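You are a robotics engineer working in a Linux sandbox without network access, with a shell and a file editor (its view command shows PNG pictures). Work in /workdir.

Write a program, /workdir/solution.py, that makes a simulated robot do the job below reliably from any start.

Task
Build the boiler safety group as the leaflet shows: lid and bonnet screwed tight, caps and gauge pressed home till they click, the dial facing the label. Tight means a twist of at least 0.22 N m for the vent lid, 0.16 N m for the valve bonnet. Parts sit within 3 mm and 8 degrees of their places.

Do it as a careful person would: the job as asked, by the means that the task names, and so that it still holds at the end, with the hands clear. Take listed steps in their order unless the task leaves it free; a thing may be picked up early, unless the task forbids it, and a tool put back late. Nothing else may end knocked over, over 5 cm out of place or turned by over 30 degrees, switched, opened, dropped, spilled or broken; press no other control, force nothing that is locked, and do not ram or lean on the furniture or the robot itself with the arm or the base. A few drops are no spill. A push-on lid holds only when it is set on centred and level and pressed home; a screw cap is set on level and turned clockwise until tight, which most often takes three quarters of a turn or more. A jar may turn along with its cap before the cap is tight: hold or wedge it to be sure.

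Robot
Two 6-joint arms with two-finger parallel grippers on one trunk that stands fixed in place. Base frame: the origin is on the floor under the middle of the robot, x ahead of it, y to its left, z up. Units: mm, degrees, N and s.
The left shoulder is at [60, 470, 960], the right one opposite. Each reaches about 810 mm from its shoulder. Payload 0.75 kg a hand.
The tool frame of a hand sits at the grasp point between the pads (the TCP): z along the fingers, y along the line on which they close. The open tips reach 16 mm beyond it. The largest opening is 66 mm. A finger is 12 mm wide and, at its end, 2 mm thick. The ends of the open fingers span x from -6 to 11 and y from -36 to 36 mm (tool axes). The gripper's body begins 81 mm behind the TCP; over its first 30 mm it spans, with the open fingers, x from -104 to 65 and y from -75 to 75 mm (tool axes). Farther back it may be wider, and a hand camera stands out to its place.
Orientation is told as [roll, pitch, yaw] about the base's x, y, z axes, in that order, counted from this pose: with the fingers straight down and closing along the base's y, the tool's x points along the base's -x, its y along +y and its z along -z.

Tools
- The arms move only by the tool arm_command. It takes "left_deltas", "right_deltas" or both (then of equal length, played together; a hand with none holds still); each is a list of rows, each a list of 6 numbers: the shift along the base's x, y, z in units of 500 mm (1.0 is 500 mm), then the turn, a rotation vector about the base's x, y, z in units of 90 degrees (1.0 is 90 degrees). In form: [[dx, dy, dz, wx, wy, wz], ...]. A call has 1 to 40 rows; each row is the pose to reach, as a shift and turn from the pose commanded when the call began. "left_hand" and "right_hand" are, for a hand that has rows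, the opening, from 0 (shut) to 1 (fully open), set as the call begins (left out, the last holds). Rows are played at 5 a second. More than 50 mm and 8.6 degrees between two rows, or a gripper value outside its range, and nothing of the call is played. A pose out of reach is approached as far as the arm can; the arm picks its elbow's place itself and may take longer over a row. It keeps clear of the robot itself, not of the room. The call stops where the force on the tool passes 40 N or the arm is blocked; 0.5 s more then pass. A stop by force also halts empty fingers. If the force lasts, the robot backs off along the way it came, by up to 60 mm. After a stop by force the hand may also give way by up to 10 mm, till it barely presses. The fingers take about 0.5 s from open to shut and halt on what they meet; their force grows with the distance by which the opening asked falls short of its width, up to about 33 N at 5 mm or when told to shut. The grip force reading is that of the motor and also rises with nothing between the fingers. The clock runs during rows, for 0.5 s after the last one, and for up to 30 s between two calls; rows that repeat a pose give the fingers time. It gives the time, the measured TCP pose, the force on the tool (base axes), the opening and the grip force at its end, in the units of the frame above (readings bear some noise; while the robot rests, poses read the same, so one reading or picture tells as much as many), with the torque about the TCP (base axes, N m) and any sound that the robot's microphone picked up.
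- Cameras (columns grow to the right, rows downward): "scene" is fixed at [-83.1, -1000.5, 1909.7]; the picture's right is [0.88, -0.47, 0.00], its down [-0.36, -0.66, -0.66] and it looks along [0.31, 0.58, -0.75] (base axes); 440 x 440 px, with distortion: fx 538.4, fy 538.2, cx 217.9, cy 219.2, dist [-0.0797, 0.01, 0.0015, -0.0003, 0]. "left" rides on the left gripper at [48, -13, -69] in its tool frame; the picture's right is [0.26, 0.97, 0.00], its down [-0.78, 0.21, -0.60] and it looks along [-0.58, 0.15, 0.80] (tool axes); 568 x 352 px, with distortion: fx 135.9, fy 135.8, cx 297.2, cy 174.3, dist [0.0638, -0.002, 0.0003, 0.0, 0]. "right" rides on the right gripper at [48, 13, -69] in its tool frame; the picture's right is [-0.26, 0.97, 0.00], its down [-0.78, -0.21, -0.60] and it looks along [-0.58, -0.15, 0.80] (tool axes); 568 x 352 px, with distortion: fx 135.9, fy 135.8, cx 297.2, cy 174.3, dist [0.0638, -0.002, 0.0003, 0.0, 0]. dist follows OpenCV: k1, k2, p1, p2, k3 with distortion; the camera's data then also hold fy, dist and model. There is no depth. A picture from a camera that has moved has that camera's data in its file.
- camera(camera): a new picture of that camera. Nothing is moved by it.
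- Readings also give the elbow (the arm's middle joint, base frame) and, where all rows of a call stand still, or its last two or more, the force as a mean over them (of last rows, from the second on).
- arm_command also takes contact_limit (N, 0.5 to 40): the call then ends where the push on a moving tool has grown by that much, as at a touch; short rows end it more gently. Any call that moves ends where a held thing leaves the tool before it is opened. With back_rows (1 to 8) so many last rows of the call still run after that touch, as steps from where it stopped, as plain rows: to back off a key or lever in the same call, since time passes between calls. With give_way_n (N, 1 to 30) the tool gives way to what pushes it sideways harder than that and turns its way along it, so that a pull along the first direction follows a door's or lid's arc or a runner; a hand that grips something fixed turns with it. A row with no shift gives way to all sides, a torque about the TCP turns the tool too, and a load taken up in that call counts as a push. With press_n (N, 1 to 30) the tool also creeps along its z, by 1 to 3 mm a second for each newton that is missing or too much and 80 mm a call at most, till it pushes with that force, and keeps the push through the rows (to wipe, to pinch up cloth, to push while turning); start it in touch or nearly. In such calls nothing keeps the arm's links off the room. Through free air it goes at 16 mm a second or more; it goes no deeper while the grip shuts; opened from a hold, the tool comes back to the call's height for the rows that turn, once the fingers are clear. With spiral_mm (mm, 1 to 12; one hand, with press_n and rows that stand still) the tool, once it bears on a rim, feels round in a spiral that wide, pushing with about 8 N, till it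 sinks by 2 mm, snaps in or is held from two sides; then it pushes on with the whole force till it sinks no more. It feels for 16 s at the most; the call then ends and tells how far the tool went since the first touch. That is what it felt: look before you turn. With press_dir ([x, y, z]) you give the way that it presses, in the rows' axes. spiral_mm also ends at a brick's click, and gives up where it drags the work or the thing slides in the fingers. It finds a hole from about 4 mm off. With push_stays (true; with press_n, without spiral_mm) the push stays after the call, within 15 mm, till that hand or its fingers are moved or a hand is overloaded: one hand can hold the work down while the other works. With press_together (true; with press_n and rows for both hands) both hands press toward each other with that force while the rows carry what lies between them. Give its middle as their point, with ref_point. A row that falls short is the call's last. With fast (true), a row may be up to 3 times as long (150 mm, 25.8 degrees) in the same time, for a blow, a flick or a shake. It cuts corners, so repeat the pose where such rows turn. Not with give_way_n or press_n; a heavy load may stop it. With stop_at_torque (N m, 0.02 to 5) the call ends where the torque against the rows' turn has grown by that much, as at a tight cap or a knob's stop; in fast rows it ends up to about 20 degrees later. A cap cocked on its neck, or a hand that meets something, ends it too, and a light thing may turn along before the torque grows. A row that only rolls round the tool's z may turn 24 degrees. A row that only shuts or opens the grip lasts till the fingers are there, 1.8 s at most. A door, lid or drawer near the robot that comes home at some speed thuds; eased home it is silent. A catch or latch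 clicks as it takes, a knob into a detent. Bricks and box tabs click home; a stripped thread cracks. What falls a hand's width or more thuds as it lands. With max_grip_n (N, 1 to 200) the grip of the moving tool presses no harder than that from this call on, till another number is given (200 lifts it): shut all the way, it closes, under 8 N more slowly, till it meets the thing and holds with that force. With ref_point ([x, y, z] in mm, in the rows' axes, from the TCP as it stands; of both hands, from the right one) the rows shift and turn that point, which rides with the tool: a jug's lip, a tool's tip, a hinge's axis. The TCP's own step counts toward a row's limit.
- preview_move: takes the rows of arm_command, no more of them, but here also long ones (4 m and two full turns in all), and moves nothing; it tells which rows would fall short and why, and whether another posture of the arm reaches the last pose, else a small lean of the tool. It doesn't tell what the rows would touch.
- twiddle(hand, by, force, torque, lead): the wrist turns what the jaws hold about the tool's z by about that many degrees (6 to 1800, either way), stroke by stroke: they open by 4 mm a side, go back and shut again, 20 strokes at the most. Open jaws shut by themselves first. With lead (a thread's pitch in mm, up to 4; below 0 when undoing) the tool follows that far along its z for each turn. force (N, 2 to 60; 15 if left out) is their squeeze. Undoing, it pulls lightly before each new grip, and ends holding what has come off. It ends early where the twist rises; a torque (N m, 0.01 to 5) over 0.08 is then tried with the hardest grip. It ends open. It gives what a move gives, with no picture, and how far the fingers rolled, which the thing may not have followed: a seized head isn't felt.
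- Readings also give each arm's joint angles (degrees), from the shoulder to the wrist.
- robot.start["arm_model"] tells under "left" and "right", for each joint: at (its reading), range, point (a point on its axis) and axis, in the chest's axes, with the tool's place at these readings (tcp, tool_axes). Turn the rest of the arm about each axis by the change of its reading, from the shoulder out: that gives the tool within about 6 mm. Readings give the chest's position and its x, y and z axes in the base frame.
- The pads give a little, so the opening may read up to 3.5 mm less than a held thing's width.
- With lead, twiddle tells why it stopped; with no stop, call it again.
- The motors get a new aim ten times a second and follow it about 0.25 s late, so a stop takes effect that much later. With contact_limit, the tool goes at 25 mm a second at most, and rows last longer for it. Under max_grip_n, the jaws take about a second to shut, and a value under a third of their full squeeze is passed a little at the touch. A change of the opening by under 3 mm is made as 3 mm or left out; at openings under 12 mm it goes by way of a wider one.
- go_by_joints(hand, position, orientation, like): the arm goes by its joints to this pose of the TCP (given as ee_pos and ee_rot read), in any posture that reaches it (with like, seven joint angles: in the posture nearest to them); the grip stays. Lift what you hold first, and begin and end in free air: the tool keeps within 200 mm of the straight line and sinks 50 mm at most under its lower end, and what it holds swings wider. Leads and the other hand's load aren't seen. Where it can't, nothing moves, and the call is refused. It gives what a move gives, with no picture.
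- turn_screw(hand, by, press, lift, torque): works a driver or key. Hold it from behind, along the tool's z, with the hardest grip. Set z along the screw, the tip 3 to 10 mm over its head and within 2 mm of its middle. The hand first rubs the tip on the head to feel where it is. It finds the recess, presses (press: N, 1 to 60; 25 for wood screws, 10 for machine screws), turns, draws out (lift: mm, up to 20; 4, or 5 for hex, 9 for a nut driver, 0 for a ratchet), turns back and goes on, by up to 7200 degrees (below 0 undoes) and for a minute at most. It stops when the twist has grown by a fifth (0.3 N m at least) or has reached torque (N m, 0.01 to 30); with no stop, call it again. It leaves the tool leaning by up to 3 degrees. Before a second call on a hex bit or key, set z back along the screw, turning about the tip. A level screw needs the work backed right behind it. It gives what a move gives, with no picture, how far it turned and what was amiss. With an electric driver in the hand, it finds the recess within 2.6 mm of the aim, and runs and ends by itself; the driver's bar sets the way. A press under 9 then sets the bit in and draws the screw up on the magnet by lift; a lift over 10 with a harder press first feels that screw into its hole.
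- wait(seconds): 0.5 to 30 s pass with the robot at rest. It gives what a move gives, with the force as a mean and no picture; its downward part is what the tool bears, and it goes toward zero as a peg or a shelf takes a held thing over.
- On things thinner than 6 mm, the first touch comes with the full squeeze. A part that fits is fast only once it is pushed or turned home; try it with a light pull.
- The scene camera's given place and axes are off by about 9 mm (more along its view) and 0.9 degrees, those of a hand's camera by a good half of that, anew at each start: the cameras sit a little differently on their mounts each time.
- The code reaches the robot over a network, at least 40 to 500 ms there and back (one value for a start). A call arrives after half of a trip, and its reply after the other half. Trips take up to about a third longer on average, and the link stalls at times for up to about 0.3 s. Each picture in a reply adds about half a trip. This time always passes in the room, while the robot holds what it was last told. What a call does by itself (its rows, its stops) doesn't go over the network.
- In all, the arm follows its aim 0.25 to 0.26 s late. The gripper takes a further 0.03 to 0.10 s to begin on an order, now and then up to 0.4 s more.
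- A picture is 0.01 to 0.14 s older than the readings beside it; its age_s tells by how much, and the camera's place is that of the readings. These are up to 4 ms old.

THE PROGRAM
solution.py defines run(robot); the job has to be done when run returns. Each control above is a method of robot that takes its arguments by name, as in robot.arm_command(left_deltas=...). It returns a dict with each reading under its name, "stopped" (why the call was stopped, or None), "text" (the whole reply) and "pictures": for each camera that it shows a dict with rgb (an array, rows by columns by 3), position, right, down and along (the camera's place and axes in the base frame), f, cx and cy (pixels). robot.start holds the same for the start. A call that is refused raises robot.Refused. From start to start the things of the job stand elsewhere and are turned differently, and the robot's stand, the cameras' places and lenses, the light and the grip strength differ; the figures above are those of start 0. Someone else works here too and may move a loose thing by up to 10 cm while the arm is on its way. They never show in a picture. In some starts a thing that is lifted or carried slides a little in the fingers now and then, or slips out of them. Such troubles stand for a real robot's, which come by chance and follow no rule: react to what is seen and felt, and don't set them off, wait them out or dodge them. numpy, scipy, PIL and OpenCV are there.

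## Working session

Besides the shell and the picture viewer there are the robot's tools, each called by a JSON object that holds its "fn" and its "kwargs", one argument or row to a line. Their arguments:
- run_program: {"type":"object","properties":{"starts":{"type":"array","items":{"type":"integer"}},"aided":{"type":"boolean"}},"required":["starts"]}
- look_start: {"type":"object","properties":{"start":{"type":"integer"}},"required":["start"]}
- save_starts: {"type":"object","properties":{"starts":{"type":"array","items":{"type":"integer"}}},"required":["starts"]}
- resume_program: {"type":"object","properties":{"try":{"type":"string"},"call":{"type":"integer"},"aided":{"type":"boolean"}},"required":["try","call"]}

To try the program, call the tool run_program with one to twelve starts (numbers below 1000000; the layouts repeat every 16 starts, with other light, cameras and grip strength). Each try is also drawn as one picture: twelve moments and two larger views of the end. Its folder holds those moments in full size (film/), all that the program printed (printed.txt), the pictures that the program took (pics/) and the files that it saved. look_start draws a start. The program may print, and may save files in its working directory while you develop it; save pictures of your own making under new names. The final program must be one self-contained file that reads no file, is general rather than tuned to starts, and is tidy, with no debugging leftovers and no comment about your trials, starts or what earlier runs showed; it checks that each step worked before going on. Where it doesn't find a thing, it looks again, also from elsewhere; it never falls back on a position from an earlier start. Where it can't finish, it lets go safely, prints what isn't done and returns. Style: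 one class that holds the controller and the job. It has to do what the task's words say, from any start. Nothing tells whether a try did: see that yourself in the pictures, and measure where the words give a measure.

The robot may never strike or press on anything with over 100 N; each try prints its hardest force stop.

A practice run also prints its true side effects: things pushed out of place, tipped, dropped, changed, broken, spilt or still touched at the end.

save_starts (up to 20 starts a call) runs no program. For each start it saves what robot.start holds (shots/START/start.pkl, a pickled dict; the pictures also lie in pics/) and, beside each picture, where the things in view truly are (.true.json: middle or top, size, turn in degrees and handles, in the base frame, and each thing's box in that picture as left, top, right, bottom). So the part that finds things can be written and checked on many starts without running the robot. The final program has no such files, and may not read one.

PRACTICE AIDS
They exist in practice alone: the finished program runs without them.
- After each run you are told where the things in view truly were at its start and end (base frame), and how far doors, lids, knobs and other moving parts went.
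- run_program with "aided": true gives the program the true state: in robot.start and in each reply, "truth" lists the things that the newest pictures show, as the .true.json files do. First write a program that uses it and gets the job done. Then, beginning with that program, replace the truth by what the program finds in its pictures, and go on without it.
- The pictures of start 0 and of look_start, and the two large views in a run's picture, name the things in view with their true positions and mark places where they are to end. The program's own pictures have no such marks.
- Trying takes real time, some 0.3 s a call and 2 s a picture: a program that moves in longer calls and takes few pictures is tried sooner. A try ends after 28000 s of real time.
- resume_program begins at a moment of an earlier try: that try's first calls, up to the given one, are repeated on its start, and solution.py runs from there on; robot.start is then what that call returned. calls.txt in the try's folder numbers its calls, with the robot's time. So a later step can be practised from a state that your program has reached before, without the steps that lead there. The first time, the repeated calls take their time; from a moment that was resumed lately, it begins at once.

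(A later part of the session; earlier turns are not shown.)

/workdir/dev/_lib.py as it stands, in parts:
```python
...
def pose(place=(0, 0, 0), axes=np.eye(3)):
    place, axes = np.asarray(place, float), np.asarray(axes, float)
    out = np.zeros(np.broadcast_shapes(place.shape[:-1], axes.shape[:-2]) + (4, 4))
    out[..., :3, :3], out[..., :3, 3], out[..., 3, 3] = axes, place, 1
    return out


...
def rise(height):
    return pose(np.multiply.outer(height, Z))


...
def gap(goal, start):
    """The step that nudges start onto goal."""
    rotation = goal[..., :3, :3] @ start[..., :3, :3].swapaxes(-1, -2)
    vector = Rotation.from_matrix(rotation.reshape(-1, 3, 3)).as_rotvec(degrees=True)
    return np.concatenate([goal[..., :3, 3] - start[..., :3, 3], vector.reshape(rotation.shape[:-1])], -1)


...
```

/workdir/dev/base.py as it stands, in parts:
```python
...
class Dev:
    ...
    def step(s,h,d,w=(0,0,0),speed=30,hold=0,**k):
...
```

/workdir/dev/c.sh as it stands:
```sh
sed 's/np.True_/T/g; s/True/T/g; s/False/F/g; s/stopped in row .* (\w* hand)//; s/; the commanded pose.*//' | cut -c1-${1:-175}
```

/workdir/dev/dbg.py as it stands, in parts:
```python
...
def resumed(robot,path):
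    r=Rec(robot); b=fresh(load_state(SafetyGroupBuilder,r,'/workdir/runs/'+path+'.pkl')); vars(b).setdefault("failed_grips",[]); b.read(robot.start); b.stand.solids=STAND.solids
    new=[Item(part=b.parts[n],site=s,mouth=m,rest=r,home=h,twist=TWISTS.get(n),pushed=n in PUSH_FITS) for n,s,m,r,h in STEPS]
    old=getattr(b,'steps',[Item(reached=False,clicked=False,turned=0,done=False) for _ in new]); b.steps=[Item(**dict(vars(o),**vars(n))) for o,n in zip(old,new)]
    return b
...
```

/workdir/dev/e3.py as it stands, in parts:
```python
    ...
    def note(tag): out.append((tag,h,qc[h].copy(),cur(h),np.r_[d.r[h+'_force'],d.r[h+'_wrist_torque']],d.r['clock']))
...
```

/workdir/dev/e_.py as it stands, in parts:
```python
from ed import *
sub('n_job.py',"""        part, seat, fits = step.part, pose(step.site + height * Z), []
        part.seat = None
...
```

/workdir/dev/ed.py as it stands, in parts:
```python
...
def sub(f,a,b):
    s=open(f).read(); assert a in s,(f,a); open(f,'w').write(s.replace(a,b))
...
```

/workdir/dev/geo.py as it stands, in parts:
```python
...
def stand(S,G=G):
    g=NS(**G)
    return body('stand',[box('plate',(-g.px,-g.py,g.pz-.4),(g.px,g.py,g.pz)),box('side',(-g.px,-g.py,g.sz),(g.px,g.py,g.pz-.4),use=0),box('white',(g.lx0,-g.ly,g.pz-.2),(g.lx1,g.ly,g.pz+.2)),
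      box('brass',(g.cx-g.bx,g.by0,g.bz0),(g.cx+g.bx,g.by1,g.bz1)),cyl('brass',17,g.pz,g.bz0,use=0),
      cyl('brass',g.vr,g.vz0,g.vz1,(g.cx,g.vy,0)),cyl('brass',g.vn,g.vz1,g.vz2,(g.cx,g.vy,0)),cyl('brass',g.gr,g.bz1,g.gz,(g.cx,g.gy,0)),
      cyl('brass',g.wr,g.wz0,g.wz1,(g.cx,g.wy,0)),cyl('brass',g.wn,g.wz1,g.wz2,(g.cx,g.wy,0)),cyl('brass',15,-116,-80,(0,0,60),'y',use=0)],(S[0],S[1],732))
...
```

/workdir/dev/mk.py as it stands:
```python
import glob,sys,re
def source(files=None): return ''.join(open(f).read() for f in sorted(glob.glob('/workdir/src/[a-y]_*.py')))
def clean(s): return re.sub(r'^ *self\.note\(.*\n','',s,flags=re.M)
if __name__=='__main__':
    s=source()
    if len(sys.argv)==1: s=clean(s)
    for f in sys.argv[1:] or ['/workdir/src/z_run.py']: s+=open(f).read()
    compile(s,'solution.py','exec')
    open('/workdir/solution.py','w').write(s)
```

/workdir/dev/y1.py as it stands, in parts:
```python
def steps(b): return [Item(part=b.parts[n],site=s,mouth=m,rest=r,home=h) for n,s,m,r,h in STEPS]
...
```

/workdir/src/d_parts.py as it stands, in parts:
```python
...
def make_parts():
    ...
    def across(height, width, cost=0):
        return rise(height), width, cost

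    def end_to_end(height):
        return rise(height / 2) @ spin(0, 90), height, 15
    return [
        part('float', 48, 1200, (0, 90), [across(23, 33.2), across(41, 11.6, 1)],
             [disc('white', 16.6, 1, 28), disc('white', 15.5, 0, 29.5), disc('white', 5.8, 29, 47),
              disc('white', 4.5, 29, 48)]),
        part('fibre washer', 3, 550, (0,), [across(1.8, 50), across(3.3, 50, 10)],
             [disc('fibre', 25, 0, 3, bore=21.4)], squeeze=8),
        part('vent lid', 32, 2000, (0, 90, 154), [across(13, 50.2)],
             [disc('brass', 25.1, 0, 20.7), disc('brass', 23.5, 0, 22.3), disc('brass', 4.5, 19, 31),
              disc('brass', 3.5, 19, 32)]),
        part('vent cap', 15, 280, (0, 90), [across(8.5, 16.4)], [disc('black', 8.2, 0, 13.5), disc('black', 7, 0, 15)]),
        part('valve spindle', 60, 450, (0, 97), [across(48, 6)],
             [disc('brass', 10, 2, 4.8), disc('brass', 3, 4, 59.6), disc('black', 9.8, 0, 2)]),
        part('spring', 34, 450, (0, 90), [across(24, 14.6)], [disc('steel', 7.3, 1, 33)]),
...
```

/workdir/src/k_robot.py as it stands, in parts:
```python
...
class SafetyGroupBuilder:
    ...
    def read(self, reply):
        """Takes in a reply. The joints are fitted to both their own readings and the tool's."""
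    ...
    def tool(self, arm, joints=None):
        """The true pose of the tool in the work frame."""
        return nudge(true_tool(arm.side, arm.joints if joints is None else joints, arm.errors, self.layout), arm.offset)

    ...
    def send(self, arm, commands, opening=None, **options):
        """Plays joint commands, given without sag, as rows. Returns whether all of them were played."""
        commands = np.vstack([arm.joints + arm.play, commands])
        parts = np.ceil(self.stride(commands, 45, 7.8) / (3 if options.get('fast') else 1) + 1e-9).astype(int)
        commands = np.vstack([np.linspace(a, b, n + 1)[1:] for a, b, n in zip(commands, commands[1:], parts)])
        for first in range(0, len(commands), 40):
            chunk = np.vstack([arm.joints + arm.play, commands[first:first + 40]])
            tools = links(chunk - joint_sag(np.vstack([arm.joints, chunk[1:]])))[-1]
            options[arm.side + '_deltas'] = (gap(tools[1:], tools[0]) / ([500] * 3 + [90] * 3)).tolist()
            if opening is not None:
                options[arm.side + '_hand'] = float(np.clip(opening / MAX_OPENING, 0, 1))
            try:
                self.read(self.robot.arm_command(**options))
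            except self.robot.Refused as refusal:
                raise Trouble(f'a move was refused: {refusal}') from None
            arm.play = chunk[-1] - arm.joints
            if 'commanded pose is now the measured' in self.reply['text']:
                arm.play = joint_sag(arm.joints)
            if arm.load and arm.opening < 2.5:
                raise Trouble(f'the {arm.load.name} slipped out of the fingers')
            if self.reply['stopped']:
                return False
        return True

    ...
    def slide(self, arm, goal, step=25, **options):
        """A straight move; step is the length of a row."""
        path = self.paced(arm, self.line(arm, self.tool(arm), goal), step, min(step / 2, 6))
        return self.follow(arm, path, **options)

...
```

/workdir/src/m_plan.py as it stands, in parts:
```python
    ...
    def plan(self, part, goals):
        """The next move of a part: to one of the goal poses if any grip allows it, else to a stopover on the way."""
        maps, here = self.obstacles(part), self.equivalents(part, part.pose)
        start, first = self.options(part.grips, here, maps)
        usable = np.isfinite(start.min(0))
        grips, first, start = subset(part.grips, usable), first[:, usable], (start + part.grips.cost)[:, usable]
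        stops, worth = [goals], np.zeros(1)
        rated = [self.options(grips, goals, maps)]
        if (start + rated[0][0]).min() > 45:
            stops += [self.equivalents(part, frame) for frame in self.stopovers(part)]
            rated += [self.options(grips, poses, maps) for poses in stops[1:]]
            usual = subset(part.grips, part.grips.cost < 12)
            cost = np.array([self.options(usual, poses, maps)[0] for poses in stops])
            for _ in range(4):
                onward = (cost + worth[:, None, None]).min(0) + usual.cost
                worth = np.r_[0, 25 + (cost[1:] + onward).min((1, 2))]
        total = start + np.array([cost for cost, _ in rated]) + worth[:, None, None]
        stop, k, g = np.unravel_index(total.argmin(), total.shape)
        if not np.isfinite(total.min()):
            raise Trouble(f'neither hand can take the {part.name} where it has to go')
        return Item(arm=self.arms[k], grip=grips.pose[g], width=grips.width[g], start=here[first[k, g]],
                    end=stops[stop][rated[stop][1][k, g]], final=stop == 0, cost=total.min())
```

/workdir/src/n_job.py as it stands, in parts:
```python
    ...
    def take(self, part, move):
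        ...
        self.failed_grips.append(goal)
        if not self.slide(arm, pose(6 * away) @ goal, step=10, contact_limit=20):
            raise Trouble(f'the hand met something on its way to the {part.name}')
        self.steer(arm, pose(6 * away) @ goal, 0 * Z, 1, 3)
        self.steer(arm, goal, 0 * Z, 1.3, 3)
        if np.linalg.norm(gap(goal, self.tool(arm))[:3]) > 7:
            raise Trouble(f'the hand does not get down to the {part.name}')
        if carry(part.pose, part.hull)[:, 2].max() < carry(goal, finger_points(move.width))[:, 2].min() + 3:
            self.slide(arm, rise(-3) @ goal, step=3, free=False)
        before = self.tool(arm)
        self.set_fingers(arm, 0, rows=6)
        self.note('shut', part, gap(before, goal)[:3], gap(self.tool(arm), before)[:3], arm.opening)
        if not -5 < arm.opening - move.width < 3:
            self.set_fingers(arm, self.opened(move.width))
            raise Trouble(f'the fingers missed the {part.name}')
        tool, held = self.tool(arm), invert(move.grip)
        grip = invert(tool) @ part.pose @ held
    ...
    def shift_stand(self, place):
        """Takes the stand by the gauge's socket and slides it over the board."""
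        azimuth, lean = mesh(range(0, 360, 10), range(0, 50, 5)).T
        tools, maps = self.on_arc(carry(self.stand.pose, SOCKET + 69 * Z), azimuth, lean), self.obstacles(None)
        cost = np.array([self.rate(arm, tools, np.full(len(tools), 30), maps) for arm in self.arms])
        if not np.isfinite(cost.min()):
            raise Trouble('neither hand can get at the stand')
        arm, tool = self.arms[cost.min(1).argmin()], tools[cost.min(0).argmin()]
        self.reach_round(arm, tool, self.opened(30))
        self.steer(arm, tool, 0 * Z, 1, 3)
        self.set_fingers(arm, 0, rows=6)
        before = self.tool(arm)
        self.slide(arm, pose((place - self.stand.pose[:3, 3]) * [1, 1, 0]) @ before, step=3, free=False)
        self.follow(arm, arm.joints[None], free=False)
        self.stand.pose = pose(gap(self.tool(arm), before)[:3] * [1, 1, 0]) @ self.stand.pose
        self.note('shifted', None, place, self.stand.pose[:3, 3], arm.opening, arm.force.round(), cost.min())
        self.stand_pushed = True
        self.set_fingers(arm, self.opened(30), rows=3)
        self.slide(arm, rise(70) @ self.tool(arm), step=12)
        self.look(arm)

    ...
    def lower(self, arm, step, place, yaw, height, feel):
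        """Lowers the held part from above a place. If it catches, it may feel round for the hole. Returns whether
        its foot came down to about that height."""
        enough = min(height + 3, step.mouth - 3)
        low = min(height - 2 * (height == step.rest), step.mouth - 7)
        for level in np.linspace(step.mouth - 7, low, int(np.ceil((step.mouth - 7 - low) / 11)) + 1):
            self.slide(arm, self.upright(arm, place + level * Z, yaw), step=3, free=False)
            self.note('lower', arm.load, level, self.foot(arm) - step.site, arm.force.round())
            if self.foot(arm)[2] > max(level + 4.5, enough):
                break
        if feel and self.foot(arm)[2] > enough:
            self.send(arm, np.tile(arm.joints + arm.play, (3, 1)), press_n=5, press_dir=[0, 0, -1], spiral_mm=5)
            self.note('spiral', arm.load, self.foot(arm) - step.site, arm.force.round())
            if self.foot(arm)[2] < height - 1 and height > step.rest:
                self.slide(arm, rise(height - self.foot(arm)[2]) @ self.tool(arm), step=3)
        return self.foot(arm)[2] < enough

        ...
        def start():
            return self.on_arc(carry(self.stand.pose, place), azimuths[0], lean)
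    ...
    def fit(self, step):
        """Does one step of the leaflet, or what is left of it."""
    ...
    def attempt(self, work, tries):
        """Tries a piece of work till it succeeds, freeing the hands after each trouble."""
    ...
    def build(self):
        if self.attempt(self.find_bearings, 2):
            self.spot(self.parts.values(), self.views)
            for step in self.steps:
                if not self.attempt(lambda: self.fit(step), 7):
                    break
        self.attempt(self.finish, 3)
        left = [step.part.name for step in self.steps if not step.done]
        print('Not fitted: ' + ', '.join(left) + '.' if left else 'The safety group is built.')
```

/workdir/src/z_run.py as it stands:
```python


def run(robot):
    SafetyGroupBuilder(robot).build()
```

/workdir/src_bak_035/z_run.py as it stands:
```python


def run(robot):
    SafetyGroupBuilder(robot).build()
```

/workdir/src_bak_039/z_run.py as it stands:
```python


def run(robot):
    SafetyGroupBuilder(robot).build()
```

```bash
cd /workdir/runs; for r in 041_start179 041_start191; do echo == $r; grep -B5 -A1 "TROUBLE" $r/notes.txt | sh ../dev/c.sh 200 ; done
```

```text
== 041_start179
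79 164 lower float 72 [0.1 0.3 73.8] [-0.0 0.0 1.0]  |T [0.0 75.0 97.0] err [-0.4 -0.2 0.8] foot 73.0 tilt 0/0
83 167 seat float (60.6 0.6 68) (61.6 0.58 71) (61.5 0.55 75) (61.9 0.56 69) [-0.2 0.5 0.6 -1.8 0.0 0.0]  |T [0.0 75.0 84.0] err [-0.5 0.4 0.5] foot 60.0 tilt 0/2
90 182 find washer (0.74 0.74 0.72)  |T [-40.0 290.0 9.0] err [-0.0 0.4 0.4] foot 8.0 tilt 0/0
92 190 take washer left w 50 cost 11 lean 5 T score 0.76 [-0.4 0.2 0.2]  |T [-40.0 290.0 9.0] err [-0.5 0.6 0.6] foot 8.0 tilt 0/0
95 197 shut washer [0.9 -0.9 1.7] [0.7 0.2 -0.8] 47.9  |T [-42.0 288.0 10.0] err [1.5 2.6 -0.4] foot 8.0 tilt 0/0
97 202 TROUBLE  the left arm was stopped on its way  : the held thing left the tool
98 204 TROUBLE  the fibre washer slipped out of the fingers 
108 219 find washer (0.71 0.71 0.71)  |T [-60.0 85.0 11.0] err [-0.4 -0.1 0.4] foot -2.0 tilt 155/27
== 041_start191
137 271 load lid ([0.8 0.4 -0.7 3.9] 0.55 146) ([0.9 0.3 -0.9 4.7] 0.57 144)  |T [1.0 73.0 121.0] err [0.2 1.6 -0.5] foot 102.0 tilt 5/4
137 271 aimed lid [0.5 -0.5 105.2] 95  |T [1.0 73.0 121.0] err [0.2 1.6 -0.5] foot 102.0 tilt 5/4
138 275 lower lid 93.5 [1.7 -2.8 100.9] [5.0 -5.0 -2.0]  |T [2.0 71.0 117.0] err [-0.1 2.0 -0.2] foot 100.0 tilt 1/0
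139 285 spiral lid [6.4 -4.1 94.5] [-0.0 1.0 3.0]  |T [7.0 70.0 112.0] err [-0.6 1.9 -1.9] foot 88.0 tilt 17/2 : it sank and bears again, or is held from two sides
143 288 seat lid (98.8 0.36 171) (98.9 0.37 170) (99.6 0.27 178) (108.3 0.09 194) [-0.2 -1.0 3.9 7.2 3.0 0.0]  |T [7.0 70.0 112.0] err [-6.3 3.4 1.3] foot 87.0 tilt 18/8
143 288 TROUBLE  the vent lid does not sit right 
152 306 seat lid (96.3 0.53 168) (96.6 0.67 172) (96.8 0.71 170) (99.2 0.33 159) [2.8 -1.6 1.8 9.1 10.3 0.6]  |T [7.0 70.0 112.0] err [-2.4 1.6 -2.2] foot 87.0 tilt 18/14
--
265 561 stroke lid left 30 14.27 1102 0.64 [7.0 -8.0 0.0] F T  |T [0.0 75.0 107.0] err [-0.0 -0.2 4.0] foot 91.0 tilt 0/0
271 572 seat lid (91.4 0.8 173) (91.5 0.81 171) (91.5 0.81 172) (91.6 0.81 178) [-0.1 -0.2 0.6 -0.3 0.8 -0.0]  |T [0.0 75.0 107.0] err [-0.6 0.2 0.4] foot 91.0 tilt 0/1
275 581 find cap (0.48 0.73 0.48 0.09 0.04)  |T [12.0 275.0 7.0] err [0.3 0.8 -0.3] foot 0.0 tilt 0/4
275 581 ends cap ((F -0.02344656) (F -0.02168703))  |T [12.0 275.0 7.0] err [0.3 0.8 -0.3] foot 0.0 tilt 0/4
277 585 take cap left w 16.4 cost 12 lean 24 T score 0.00 [-0.5 -0.1 0.8]  |T [-24.0 228.0 7.0] err [36.2 47.7 0.5] foot 0.0 tilt 0/0
277 585 TROUBLE  the vent cap is no longer where it was 
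284 600 find cap (0 0.38 0.57 0.19 0.04)  |T [-24.0 228.0 7.0] err [0.5 0.1 0.5] foot 0.0 tilt 0/0
--
384 775 lower spindle 83 [2.0 3.9 91.6] [-0.0 -1.0 5.0]  |T [2.0 -71.0 120.0] err [-0.2 -0.1 1.3] foot 90.0 tilt 2/1
387 776 load spindle ([0.9 -0.2 -1.8 2.3] 0.71 202) ([0.9 -0.2 -1.9 2.5] 0.71 201)  |T [1.0 -73.0 127.0] err [-0.6 -2.4 1.1] foot 96.0 tilt 3/2
388 779 aimed spindle [0.9 0.3 95.7] 82  |T [2.0 -73.0 124.0] err [-1.0 -1.6 1.3] foot 94.0 tilt 3/2
389 781 lower spindle 83 [2.2 1.9 90.7] [-2.0 -1.0 6.0]  |T [3.0 -73.0 119.0] err [-0.7 -0.2 1.5] foot 89.0 tilt 2/1
392 783 load spindle ([0.6 -0.0 -1.7 2.1] 0.71 216) ([0.6 0.0 -1.8 2.3] 0.71 220)  |T [1.0 -74.0 126.0] err [-0.6 -2.3 1.6] foot 96.0 tilt 2/2
392 783 TROUBLE  the valve spindle has slid in the fingers 
398 798 load spindle ([0.1 -0.4 0.5 0.4] 0.85 168) ([0.2 -0.4 1.0 0.5] 0.85 168)  |T [-51.0 -298.0 30.0] err [-0.8 1.9 3.6] foot 15.0 tilt 97/97
```

```bash
cd /workdir/runs; awk '$1>=112 && $1<=139' 041_start191/notes.txt | sh ../dev/c.sh 170; awk '$1>=330 && $1<=428' 041_start191/notes.txt | grep -v "find\|TROUBLE" | sh ../dev/c.sh 170; cat ../dev/mm.py
```

```text
114 234 find lid (0.66 0.66 0.52 0.34)  |T [130.0 261.0 16.0] err [1.2 0.6 -0.1] foot 0.0 tilt 0/1
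116 240 take lid left w 50.2 cost 5 lean 30 T score 0.73 [-0.2 -0.0 0.0]  |T [130.0 261.0 16.0] err [1.0 0.7 -0.1] foot 0.0 tilt 0/0
121 249 shut lid [0.3 -0.4 0.3] [-0.0 0.4 -0.3] 49  |T [130.0 261.0 16.0] err [1.0 0.7 -0.1] foot 0.0 tilt 0/0
126 258 load lid ([1.1 -0.1 -0.5 0.5] 0.65 171) ([1.1 -0.1 -0.5 0.3] 0.64 170)  |T [-1.0 72.0 143.0] err [-0.4 0.3 1.4] foot 127.0 tilt 0/1
129 261 load lid ([0.3 0.1 -0.0 0.2] 0.58 146) ([0.2 0.1 0.0 0.1] 0.59 146)  |T [3.0 77.0 124.0] err [0.4 1.0 0.6] foot 107.0 tilt 0/0
133 267 aimed lid [-1.5 0.0 107.2] 95  |T [-1.0 74.0 123.0] err [-0.4 1.3 0.1] foot 106.0 tilt 0/1
134 270 lower lid 93.5 [3.2 -3.9 100.5] [-2.0 2.0 5.0]  |T [3.0 70.0 116.0] err [0.1 1.6 0.3] foot 98.0 tilt 4/1
137 271 load lid ([0.8 0.4 -0.7 3.9] 0.55 146) ([0.9 0.3 -0.9 4.7] 0.57 144)  |T [1.0 73.0 121.0] err [0.2 1.6 -0.5] foot 102.0 tilt 5/4
137 271 aimed lid [0.5 -0.5 105.2] 95  |T [1.0 73.0 121.0] err [0.2 1.6 -0.5] foot 102.0 tilt 5/4
138 275 lower lid 93.5 [1.7 -2.8 100.9] [5.0 -5.0 -2.0]  |T [2.0 71.0 117.0] err [-0.1 2.0 -0.2] foot 100.0 tilt 1/0
139 285 spiral lid [6.4 -4.1 94.5] [-0.0 1.0 3.0]  |T [7.0 70.0 112.0] err [-0.6 1.9 -1.9] foot 88.0 tilt 17/2 : it sank and bears again, or is held from two sides
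332 688 take spindle right w 6 cost 52 lean 8 F score 0.49 [0.1 -0.1 -0.1]  |T [-177.0 -67.0 -10.0] err [0.3 -0.2 2.2] foot -29.0 tilt 106/108
339 699 shut spindle [-0.1 0.5 -0.3] [0.2 -0.2 -0.5] 4.8  |T [-177.0 -67.0 -10.0] err [0.3 -0.2 2.2] foot -29.0 tilt 107/108
342 705 load spindle ([-1.1 -0.1 -0.7 -0.4] 0.82 19) ([-2.0 -0.0 8.7 10.0] 0.91 18)  |T [-48.0 -298.0 34.0] err [2.7 -2.9 3.7] foot 20.0 tilt 96/97
352 727 take spindle right w 6 cost 21 lean 39 T score 0.62 [0.5 -0.3 -1.1]  |T [-51.0 -298.0 7.0] err [2.9 -2.0 2.8] foot -9.0 tilt 97/96
358 737 shut spindle [-0.6 -0.6 0.3] [1.0 0.7 -0.1] 4.8  |T [-50.0 -298.0 7.0] err [1.9 -2.0 2.8] foot -8.0 tilt 97/96
363 747 load spindle ([0.3 0.2 -1.1 0.3] 0.69 219) ([0.3 0.2 -1.2 0.2] 0.69 218)  |T [2.0 -77.0 143.0] err [-0.5 -1.3 1.6] foot 113.0 tilt 1/0
366 750 load spindle ([-0.0 0.2 -0.4 0.0] 0.67 208) ([-0.0 0.2 -0.5 0.0] 0.67 207)  |T [-2.0 -70.0 124.0] err [-0.4 -1.0 2.1] foot 94.0 tilt 1/0
370 756 aimed spindle [-0.2 0.2 93.0] 66  |T [1.0 -73.0 121.0] err [-1.3 -1.2 1.8] foot 91.0 tilt 1/0
371 758 lower spindle 83 [-0.4 0.5 89.7] [-2.0 -2.0 5.0]  |T [0.0 -74.0 118.0] err [-0.5 0.1 1.5] foot 88.0 tilt 1/0
374 760 load spindle ([0.2 0.3 -0.3 0.7] 0.7 206) ([0.2 0.3 -0.3 0.8] 0.7 207)  |T [0.0 -75.0 128.0] err [-1.0 -0.5 0.7] foot 97.0 tilt 1/1
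377 765 aimed spindle [-0.5 0.5 94.0] 82  |T [1.0 -73.0 122.0] err [-1.6 -1.1 1.7] foot 92.0 tilt 1/1
378 767 lower spindle 83 [2.3 2.7 90.9] [-3.0 -2.0 8.0]  |T [2.0 -72.0 120.0] err [0.1 0.0 0.6] foot 89.0 tilt 2/1
381 769 load spindle ([0.8 0.4 -1.5 2.1] 0.69 216) ([0.8 0.4 -1.5 2.2] 0.69 217)  |T [1.0 -75.0 125.0] err [-0.9 -1.2 1.7] foot 95.0 tilt 2/2
383 773 aimed spindle [-0.4 0.3 94.7] 82  |T [1.0 -73.0 123.0] err [-1.5 -1.6 1.3] foot 93.0 tilt 2/2
384 775 lower spindle 83 [2.0 3.9 91.6] [-0.0 -1.0 5.0]  |T [2.0 -71.0 120.0] err [-0.2 -0.1 1.3] foot 90.0 tilt 2/1
387 776 load spindle ([0.9 -0.2 -1.8 2.3] 0.71 202) ([0.9 -0.2 -1.9 2.5] 0.71 201)  |T [1.0 -73.0 127.0] err [-0.6 -2.4 1.1] foot 96.0 tilt 3/2
388 779 aimed spindle [0.9 0.3 95.7] 82  |T [2.0 -73.0 124.0] err [-1.0 -1.6 1.3] foot 94.0 tilt 3/2
389 781 lower spindle 83 [2.2 1.9 90.7] [-2.0 -1.0 6.0]  |T [3.0 -73.0 119.0] err [-0.7 -0.2 1.5] foot 89.0 tilt 2/1
392 783 load spindle ([0.6 -0.0 -1.7 2.1] 0.71 216) ([0.6 0.0 -1.8 2.3] 0.71 220)  |T [1.0 -74.0 126.0] err [-0.6 -2.3 1.6] foot 96.0 tilt 2/2
398 798 load spindle ([0.1 -0.4 0.5 0.4] 0.85 168) ([0.2 -0.4 1.0 0.5] 0.85 168)  |T [-51.0 -298.0 30.0] err [-0.8 1.9 3.6] foot 15.0 tilt 97/97
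408 820 take spindle right w 6 cost 20 lean 37 T score 0.60 [0.0 -0.1 -0.3]  |T [-52.0 -298.0 7.0] err [-1.1 2.5 3.0] foot -9.0 tilt 97/97
412 828 shut spindle [-0.7 0.2 -0.5] [0.8 0.5 -0.4] 4.8  |T [-51.0 -298.0 7.0] err [-2.1 2.5 3.0] foot -9.0 tilt 97/97
417 837 load spindle ([-0.7 0.3 -0.8 0.2] 0.85 186) ([-0.7 0.3 -1.0 0.2] 0.84 185)  |T [0.0 -73.0 146.0] err [-0.5 0.5 1.1] foot 116.0 tilt 1/0
420 841 load spindle ([0.0 -0.0 -0.5 0.3] 0.73 190) ([0.0 0.0 -0.6 0.4] 0.75 186)  |T [1.0 -76.0 127.0] err [-0.1 0.2 1.2] foot 97.0 tilt 1/0
421 843 aimed spindle [0.2 -0.6 96.1] 66  |T [1.0 -76.0 125.0] err [-0.6 0.6 0.9] foot 95.0 tilt 1/0
422 845 lower spindle 83 [0.0 -0.2 81.7] [0.0 2.0 2.0]  |T [0.0 -75.0 110.0] err [0.2 0.0 1.5] foot 80.0 tilt 0/0
423 847 lower spindle 73.5 [-0.1 1.0 72.2] [-2.0 -3.0 1.0]  |T [0.0 -74.0 101.0] err [0.0 0.1 1.0] foot 71.0 tilt 0/0
424 849 lower spindle 64 [0.2 0.4 67.3] [-3.0 -3.0 5.0]  |T [0.0 -75.0 96.0] err [0.4 0.6 1.1] foot 66.0 tilt 0/0
428 853 seat spindle (66.6 0.68 85) (69.9 0.63 90) (72.3 0.53 105) (78 0.49 117) [-0.3 -0.3 0.6 -0.2 -0.2 -0.0]  |T [0.0 -75.0 96.0] err [-0.1 -0.2 0.4] foot 66.0 tilt 0/
import sys,glob,cv2,numpy as np
ims=[]
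for a in sys.argv[1:]:
    run,ns=a.split(':')
    for n in ns.split(','): ims+=[cv2.imread(f) for f in sorted(glob.glob(f'/workdir/runs/{run}/dbg_{int(n):04d}_*.png'))]
n=5; ims+=[ims[0]*0]*(-len(ims)%n); cv2.imwrite('/workdir/v/a.png',np.vstack([np.hstack(ims[i:i+n]) for i in range(0,len(ims),n)]))
```

```bash
cd /workdir/dev; cat > e1.py <<'EOF'
from ed import *
sub('n_job.py',"enough = min(height + 3, step.mouth - 3)","enough = min(height + (10 if step.rest == step.home else 3), step.mouth - 3)")
sub('d_parts.py',"across(3.3, 50, 10)","across(4.2, 50, 10)")
sub('n_job.py',"self.slide(arm, rise(-3) @ goal, step=3, free=False)","self.slide(arm, rise(-4) @ goal, step=3, free=False)")
sub('n_job.py',"""        self.slide(arm, pose((place - self.stand.pose[:3, 3]) * [1, 1, 0]) @ before, step=3, free=False)
""","""        goal, lead = pose((place - self.stand.pose[:3, 3]) * [1, 1, 0]) @ before, np.zeros(3)
        for _ in range(6):
            self.slide(arm, pose(lead) @ goal, step=3, free=False)
            miss = gap(goal, self.tool(arm))[:3] * [1, 1, 0]
            self.note('shifting', None, lead, miss, arm.force.round())
            if np.linalg.norm(miss) < 3:
                break
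            lead = np.clip(lead + .8 * miss, -30, 30)
""")
sub('k_robot.py',"""            if arm.load and arm.opening < 2.5:
                raise""","""            if 'left the tool' in self.reply['text']:
                self.read(dict(self.robot.wait(seconds=1.5), stopped=self.reply['stopped']))
            if arm.load and arm.opening < 2.5:
                raise""")
sub('n_job.py',"self.fit(step), 7)","self.fit(step), 10)")
sub('m_plan.py',"""        usable = np.isfinite(start.min(0))
""","""        usable = np.isfinite(start.min(0))
""")
EOF
python e1.py; cat > y7.py <<'EOF'

def run(robot):
    b=resumed(robot,'041_start189/s9')
    print(b.attempt(lambda:b.fit(b.steps[9]),3)); b.attempt(b.finish,2)
EOF
python mk.py rec.py dbg.py y7.py; grep -n "^116\|^117\|^118\|^119\|^120\|^121" ../runs/041_start182/calls.txt | cut -c1-120; head -3 ../runs/041_start182/calls.txt | cut -c1-150
```

```text
116:116 207.6 s arm_command
117:117 207.7 s camera
118:118 209.6 s arm_command
119:119 211.4 s arm_command
120:120 212.8 s arm_command
121:121 214.5 s arm_command
1 4.6 s arm_command
2 6.4 s arm_command
3 9.1 s arm_command
```

{"fn": "resume_program", "kwargs": {
  "try": "041_start189",
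  "call": 523,
  "aided": true
}}

```text
start 189: the program ran to its end; ended at 1222 s after 116 calls; force stops 0; side effects: none; picture: runs/042_start189/film.png
truly, at the start (base frame, mm): float middle [361.0, 120.0, 736.0], turned -89.0 degrees; fibre washer middle [483.0, 360.0, 741.0], turned -90.0 degrees; valve spindle middle [428.0, -220.0, 762.0], turned 153.0 degrees; spring middle [442.0, -289.0, 749.0], turned -1.0 degrees; spring collar middle [410.0, 9.0, 736.0], turned -140.0 degrees; vent lid middle [670.0, 114.0, 748.0], turned -29.0 degrees; vent cap middle [498.0, 225.0, 739.0], turned 101.0 degrees; valve bonnet middle [671.0, -198.0, 750.0], turned 110.0 degrees; valve cap middle [419.0, -121.0, 741.0], turned -64.0 degrees; pressure gauge middle [610.0, 16.0, 747.0], turned 93.0 degrees; safety group stand middle [523.0, 70.0, 782.0], turned -90.0 degrees; safety group kit board middle [553.0, 70.0, 735.0], turned -90.0 degrees
truly, at the end (base frame, mm): vent lid middle [501.0, 154.0, 839.0], turned -42.0 degrees; valve bonnet middle [490.0, 5.0, 836.0], turned 114.0 degrees; valve cap middle [490.0, 5.0, 862.0], turned -119.0 degrees; pressure gauge middle [496.0, 79.0, 828.0], turned -92.0 degrees; blue thermometer middle [648.0, 574.0, 743.0], turned -90.0 degrees
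True
```

```bash
cd /workdir/runs; cat 042_start189/notes.txt | sh ../dev/c.sh 170 | head -60
```

```text
530 1000 find gauge (0.63 0.63 0.5 0.13)  |T [87.0 -54.0 15.0] err [2.1 -0.1 -3.4] foot 0.0 tilt 95/92
537 1019 shifting  [0.0 0.0 0.0] [-16.8 -7.3 -0.0] [20.0 -14.0 -9.0] 
538 1022 shifting  [-13.5 -5.8 0.0] [-8.8 -9.0 -0.0] [20.0 -11.0 -10.0] 
539 1026 shifting  [-20.5 -13.0 0.0] [-5.5 -9.5 -0.0] [16.0 -6.0 -10.0] 
540 1030 shifting  [-24.9 -20.6 0.0] [-5.6 -9.1 -0.0] [3.0 11.0 4.0] 
541 1034 shifting  [-29.3 -27.9 0.0] [-5.8 -8.7 -0.0] [1.0 14.0 5.0] 
542 1039 shifting  [-30.0 -30.0 0.0] [-6.1 -8.5 -0.0] [-3.0 18.0 9.0] 
543 1040 shifted  [-36.0 0.0 0.0] [-29.9 9.1 0.0] 23.4 [-3.0 5.0 6.0] 5.482 
552 1053 find gauge (0.71 0.71 0.53 0.08)  |T [89.0 -54.0 12.0] err [-0.4 2.1 -0.3] foot 0.0 tilt 90/90
554 1063 take gauge left w 49.6 cost 102 lean 45 F score 0.69 [-1.8 0.7 0.2]  |T [89.0 -54.0 12.0] err [-2.2 2.8 0.0] foot 0.0 tilt 90/90
557 1069 shut gauge [0.2 0.2 1.7] [0.8 -1.2 0.5] 48.3  |T [90.0 -54.0 12.0] err [-3.2 2.8 0.0] foot 0.0 tilt 90/90
560 1074 load gauge ([0.2 0.0 -1.0 -0.5] 0.66 183) ([0.2 0.1 -1.1 -0.6] 0.67 185)  |T [15.0 207.0 43.0] err [1.6 3.2 0.6] foot 30.0 tilt 88/88
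568 1089 find gauge (0.68 0.68 0.56 0.1)  |T [15.0 208.0 12.0] err [2.9 1.9 -0.4] foot 0.0 tilt 90/90
570 1106 take gauge left w 49.6 cost 40 lean 40 F score 0.58 [0.6 0.3 -0.2]  |T [15.0 208.0 12.0] err [3.4 2.3 0.1] foot 0.0 tilt 90/89
576 1115 shut gauge [0.6 -0.1 1.4] [0.1 -0.1 -0.3] 48.6  |T [17.0 207.0 12.0] err [1.4 3.3 0.1] foot 0.0 tilt 90/89
581 1126 load gauge ([-0.1 0.2 -0.9 -0.5] 0.43 236) ([-0.4 0.1 -1.4 -1.7] 0.42 236)  |T [-25.0 7.0 134.0] err [-3.1 0.8 2.0] foot 97.0 tilt 1/1
584 1129 load gauge ([0.0 -0.1 0.0 0.1] 0.45 220) ([0.1 -0.1 0.0 0.1] 0.45 220)  |T [-25.0 8.0 116.0] err [-3.7 1.1 1.8] foot 79.0 tilt 1/0
585 1131 aimed gauge [0.3 -0.4 78.0] 62  |T [-25.0 8.0 113.0] err [-3.7 1.5 1.8] foot 77.0 tilt 1/1
586 1133 lower gauge 65 [-1.0 0.6 62.4] [-2.0 1.0 1.0]  |T [-26.0 8.0 98.0] err [-3.1 2.4 1.1] foot 61.0 tilt 1/0
587 1134 lower gauge 60 [-0.7 0.4 61.4] [-5.0 5.0 4.0]  |T [-25.0 8.0 97.0] err [-3.8 2.3 1.1] foot 60.0 tilt 1/0
596 1151 find gauge (0.56)  |T [-26.0 8.0 97.0] err [-2.2 1.8 0.9] foot 60.0 tilt 0/1
598 1157 take gauge left w 23.6 cost 1 lean 19 T score 0.64 [0.5 -2.0 -1.5]  |T [-26.0 8.0 97.0] err [-1.5 1.4 -0.5] foot 60.0 tilt 0/2
603 1165 shut gauge [0.2 -0.8 0.6] [0.8 1.2 -0.4] 22.7  |T [-25.0 8.0 97.0] err [-2.5 1.4 -0.5] foot 60.0 tilt 1/2
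608 1174 load gauge ([-1.1 0.3 -0.8 -1.5] 0.48 251) ([-1.4 0.3 -0.8 -1.8] 0.48 254)  |T [-24.0 8.0 135.0] err [-2.9 2.5 1.0] foot 98.0 tilt 2/2
611 1176 load gauge ([-0.3 -0.9 -0.6 -0.6] 0.56 226) ([-0.6 -0.9 -0.5 -1.0] 0.56 225)  |T [-27.0 8.0 116.0] err [-2.8 2.5 1.1] foot 79.0 tilt 1/1
614 1180 aimed gauge [0.3 0.6 75.6] 62  |T [-24.0 9.0 111.0] err [-3.5 2.4 1.4] foot 74.0 tilt 1/1
615 1182 lower gauge 65 [2.5 0.0 72.9] [1.0 1.0 12.0]  |T [-22.0 8.0 108.0] err [-4.0 2.6 1.6] foot 71.0 tilt 2/1
618 1184 load gauge ([-0.9 -0.6 0.4 -1.0] 0.54 229) ([-1.0 -0.7 0.4 -1.1] 0.54 229)  |T [-26.0 11.0 114.0] err [-3.2 2.2 1.4] foot 77.0 tilt 2/1
622 1188 aimed gauge [-1.4 2.3 74.0] 62  |T [-24.0 11.0 110.0] err [-4.5 2.2 0.8] foot 72.0 tilt 2/1
623 1190 lower gauge 65 [3.9 -1.0 72.9] [-1.0 2.0 9.0]  |T [-20.0 8.0 109.0] err [-4.6 1.7 0.6] foot 71.0 tilt 3/1
624 1199 spiral gauge [-2.2 -1.4 61.1] [-2.0 2.0 5.0]  |T [-27.0 8.0 97.0] err [-4.2 1.9 0.7] foot 60.0 tilt 3/1 : it sank and bears again, or is held from two sides
625 1201 press gauge 6 [-2.0 -1.8 61.3] [1.0 0.0 6.0] 0  |T [-27.0 8.0 97.0] err [-4.1 1.6 1.0] foot 60.0 tilt 3/1
626 1202 press gauge 10 [-2.0 -1.8 60.7] [-0.0 1.0 10.0] 0  |T [-26.0 8.0 97.0] err [-5.0 1.8 0.4] foot 59.0 tilt 2/1
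627 1204 press gauge 14 [-1.9 -1.8 60.5] [2.0 -1.0 12.0] 0  |T [-26.0 8.0 96.0] err [-4.7 1.9 1.1] foot 59.0 tilt 2/2
628 1205 press gauge 18 [-1.4 -1.6 59.7] [5.0 -3.0 16.0] 1  |T [-26.0 8.0 96.0] err [-4.4 2.3 0.3] foot 59.0 tilt 2/2 heard: snap
633 1209 seat gauge (58.9 0.45 217) (59 0.45 217) (59 0.45 214) (64.3 0.23 235) [-0.0 -0.3 0.0 -0.1 0.6 1.6]  |T [-25.0 8.0 96.0] err [-2.6 2.2 -0.2] foot 59.0 tilt 0/1
```

View /workdir/runs/042_start189/film.png

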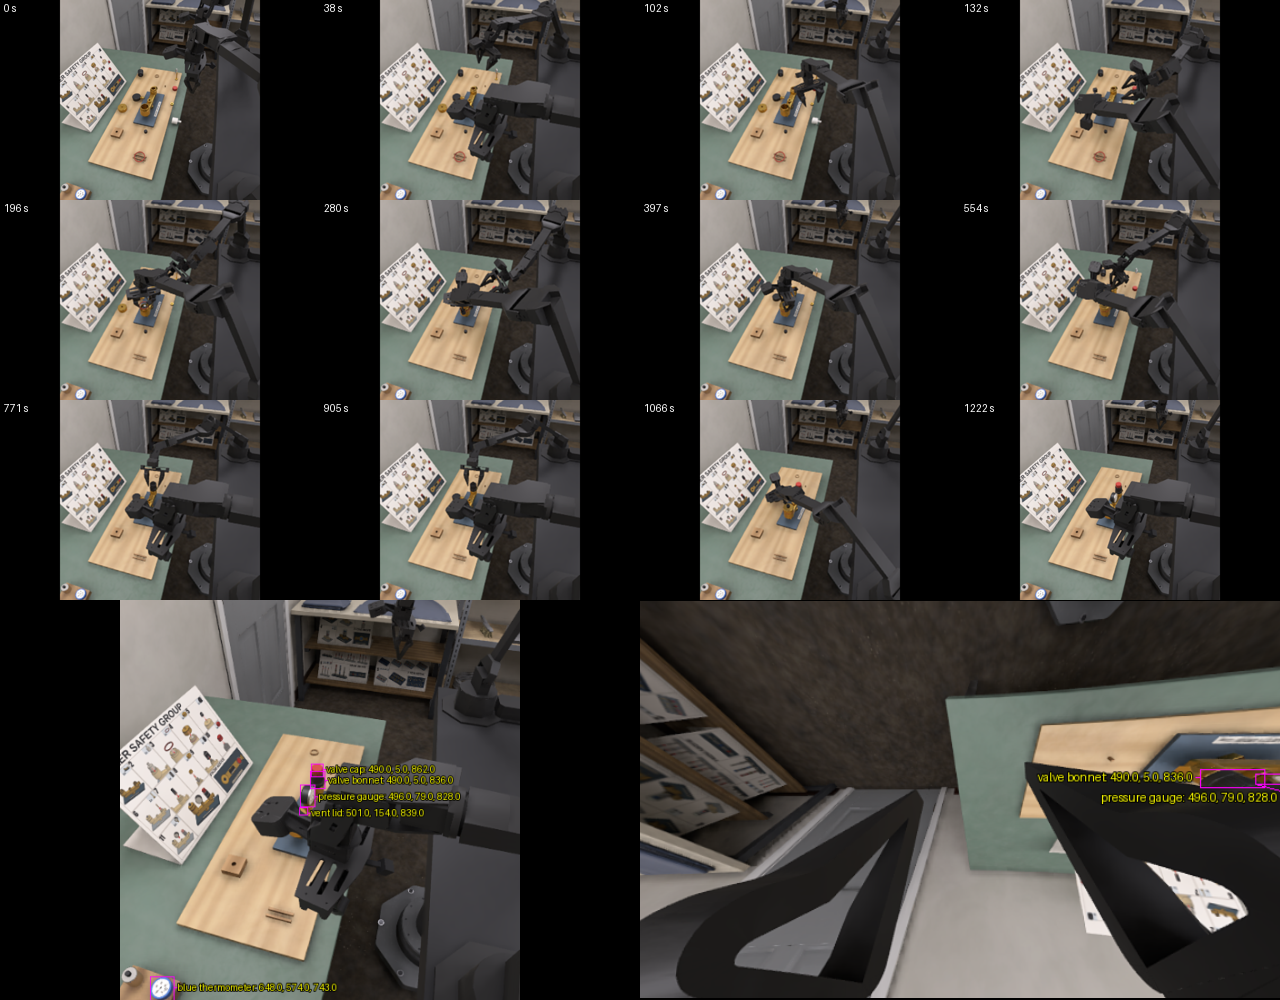

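```bash
cd /workdir/dev; cat > y7.py <<'EOF'

def run(robot):
    b=resumed(robot,'041_start182/s1')
    print(b.attempt(lambda:b.fit(b.steps[1]),4)); b.attempt(b.finish,2)
EOF
python mk.py rec.py dbg.py y7.py
```

```text
(no output)
```

{"fn": "resume_program", "kwargs": {
  "try": "041_start182",
  "call": 125,
  "aided": true
}}

```text
start 182: the program ran to its end; ended at 298 s after 47 calls; force stops 0; side effects: none; picture: runs/043_start182/film.png
truly, at the start (base frame, mm): float middle [376.0, 27.0, 744.0], turned -47.0 degrees; fibre washer middle [483.0, 210.0, 741.0], turned -90.0 degrees; valve spindle middle [516.0, -351.0, 762.0], turned 10.0 degrees; spring middle [423.0, -246.0, 749.0], turned 51.0 degrees; spring collar middle [406.0, -150.0, 736.0], turned -78.0 degrees; vent lid middle [635.0, 269.0, 748.0], turned 62.0 degrees; vent cap middle [443.0, 117.0, 739.0], turned -164.0 degrees; valve bonnet middle [687.0, -105.0, 750.0], turned -9.0 degrees; valve cap middle [460.0, -350.0, 741.0], turned 89.0 degrees; pressure gauge middle [678.0, 190.0, 744.0], turned -154.0 degrees; safety group stand middle [523.0, -80.0, 782.0], turned -90.0 degrees; safety group kit board middle [553.0, -80.0, 735.0], turned -90.0 degrees
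truly, at the end (base frame, mm): float middle [523.0, -6.0, 816.0], turned -107.0 degrees; fibre washer middle [523.0, -5.0, 821.0], turned 90.0 degrees; valve spindle middle [516.0, -351.0, 762.0], turned 10.0 degrees; spring middle [423.0, -246.0, 749.0], turned 51.0 degrees; spring collar middle [406.0, -150.0, 736.0], turned -78.0 degrees; vent lid middle [635.0, 269.0, 748.0], turned 62.0 degrees; vent cap middle [443.0, 117.0, 739.0], turned -164.0 degrees; valve bonnet middle [688.0, -102.0, 750.0], turned 60.0 degrees; valve cap middle [460.0, -350.0, 741.0], turned 89.0 degrees; pressure gauge middle [678.0, 190.0, 744.0], turned -154.0 degrees; blue thermometer middle [648.0, 424.0, 743.0], turned -90.0 degrees; red thermometer middle [648.0, 496.0, 743.0], turned -90.0 degrees; blue valve cap middle [633.0, 565.0, 735.0], turned -90.0 degrees; square parts block middle [679.0, 460.0, 733.0], turned -90.0 degrees; air vent middle [710.0, 424.0, 762.0], turned -90.0 degrees
True
```

```bash
cd /workdir/runs; cat 043_start182/notes.txt | sh ../dev/c.sh 170 | head -60
```

```text
78 234 find washer (0 0.74)  |T [-11.0 206.0 1.0] err [-0.8 0.5 0.3] foot 0.0 tilt 0/1
86 248 find washer (0.83 0.83)  |T [-11.0 206.0 1.0] err [-0.2 0.6 0.1] foot 0.0 tilt 0/1
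88 252 take washer left w 50 cost 27 lean 29 T score 0.84 [-0.4 0.9 0.1]  |T [-11.0 206.0 1.0] err [-0.6 1.5 0.2] foot 0.0 tilt 0/1
95 264 shut washer [0.5 -0.9 -1.1] [1.1 1.4 -0.1] 47.7  |T [-11.0 206.0 2.0] err [-0.6 1.5 -0.8] foot 0.0 tilt 0/1
100 272 load washer ([-0.1 -0.1 0.0 -0.9] 0.79 171) ([-0.1 -0.1 0.0 -1.0] 0.79 171)  |T [0.0 75.0 128.0] err [-0.3 0.3 0.5] foot 126.0 tilt 1/1
103 274 load washer ([0.1 -0.1 -0.0 0.4] 0.78 179) ([0.1 -0.1 -0.0 0.4] 0.78 179)  |T [0.0 74.0 110.0] err [0.2 -0.3 0.2] foot 108.0 tilt 0/0
107 279 aimed washer [-0.5 -0.6 105.6] 92  |T [-1.0 74.0 107.0] err [0.5 0.3 0.1] foot 105.0 tilt 1/0
108 281 lower washer 93.5 [0.8 -0.2 94.5] [-2.0 2.0 3.0]  |T [0.0 74.0 96.0] err [0.8 0.9 0.0] foot 85.0 tilt 16/0
109 282 lower washer 92 [0.8 -0.2 94.5] [-4.0 2.0 4.0]  |T [1.0 74.0 96.0] err [-0.2 0.8 -0.0] foot 85.0 tilt 16/0
113 286 seat washer (88.1 0.72 156) (88.2 0.73 156) (88.3 0.72 156) (88.8 0.48 160) [0.1 -0.1 0.2 -1.1 0.1 0.0]  |T [0.0 75.0 89.0] err [0.1 -0.1 0.7] foot 88.0 tilt 0/1
```

```bash
cd /workdir/dev; python mk.py; awk 'length>120 {print FILENAME":"FNR": "$0}' ../solution.py | cut -c10-; python -m pyflakes ../solution.py 2>&1 | head; python - <<'EOF'
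import re,ast
s=open('/workdir/solution.py').read()
t=ast.parse(s)
names=[n.name for n in ast.walk(t) if isinstance(n,ast.FunctionDef)]+re.findall(r'^([A-Z_]+)\b',s,flags=re.M)
for n in names:
    if len(re.findall(r'\b'+n+r'\b',s))<2: print('unused',n)
for a in set(re.findall(r'\b(\w+)=',s)):
    if len(re.findall(r'\b'+a+r'\b',s))<2: print('once',a,end='; ')
print(len(s.split('\n')))
EOF
```

```text
on.py:126:     cosine = np.clip((np.sum(wrist ** 2, -1) - upper ** 2 - fore ** 2) / (2 * upper * fore), -1, np.cos(np.radians(least_bend)))
on.py:560:         return Item(name=name, height=height, area=area, tilts=tilts, solids=solids, grips=grips_on(holds, solids), hull=hull,
on.py:583:         part('valve bonnet', 52, 1600, (0, 93), [across(30, 34.6), across(19, 34.6, 3), across(37, 34.6, 3), across(7, 37.4, 8), across(47, 14, 14), end_to_end(52)],
on.py:599:          ('spring collar', VALVE, 126, 106, 106), ('valve bonnet', VALVE, 126, 83, 78), ('valve cap', VALVE, 130, 122.5, 120.7),
on.py:726:         score = sum(cv2.matchTemplate(share, weight * (materials[labels] == k) / weight.sum() - ring / ring.sum(), cv2.TM_CCORR)
on.py:737:         frames = spin(2, np.arange(0, 360 if tilt or not part.round else 1, 10.)) @ spin(1, tilt) @ rise(-part.height / 2)
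on.py:753:                 and unit(place - eye)[2] < -.45 and (body[0] < 0 or reach[0] > 1 + radius / np.linalg.norm(place - eye)))
on.py:1035:             arm.balance = view.balance = board_colour(log_colour(cv2.blur(rgb, (3, 3))[::2, ::2].reshape(-1, 3)[::7][board]))
on.py:1174:                 self.travel(arm, self.lookout(arm, np.array([shift[0], arm.sign * shift[1], 0]), 320, slant=25), opening=MAX_OPENING)
on.py:1254:             tries.append((rise(floor_at(middle) - lowest_of(part)) @ part.pose, variance([2.5, 2.5, .3], [.7, .7, 5]), 0))
on.py:1261:             cover = np.mean([silhouette_scores(view, part, frame[None], middles).max() for view in self.coloured(views)])
python3.13: No module named pyflakes
unused __init__
once press_dir; once borderMode; once spiral_mm; once stop_at_torque; once seconds; once indexing; once borderType; once maximize; once press_n; once borderValue; once default; 1792
```

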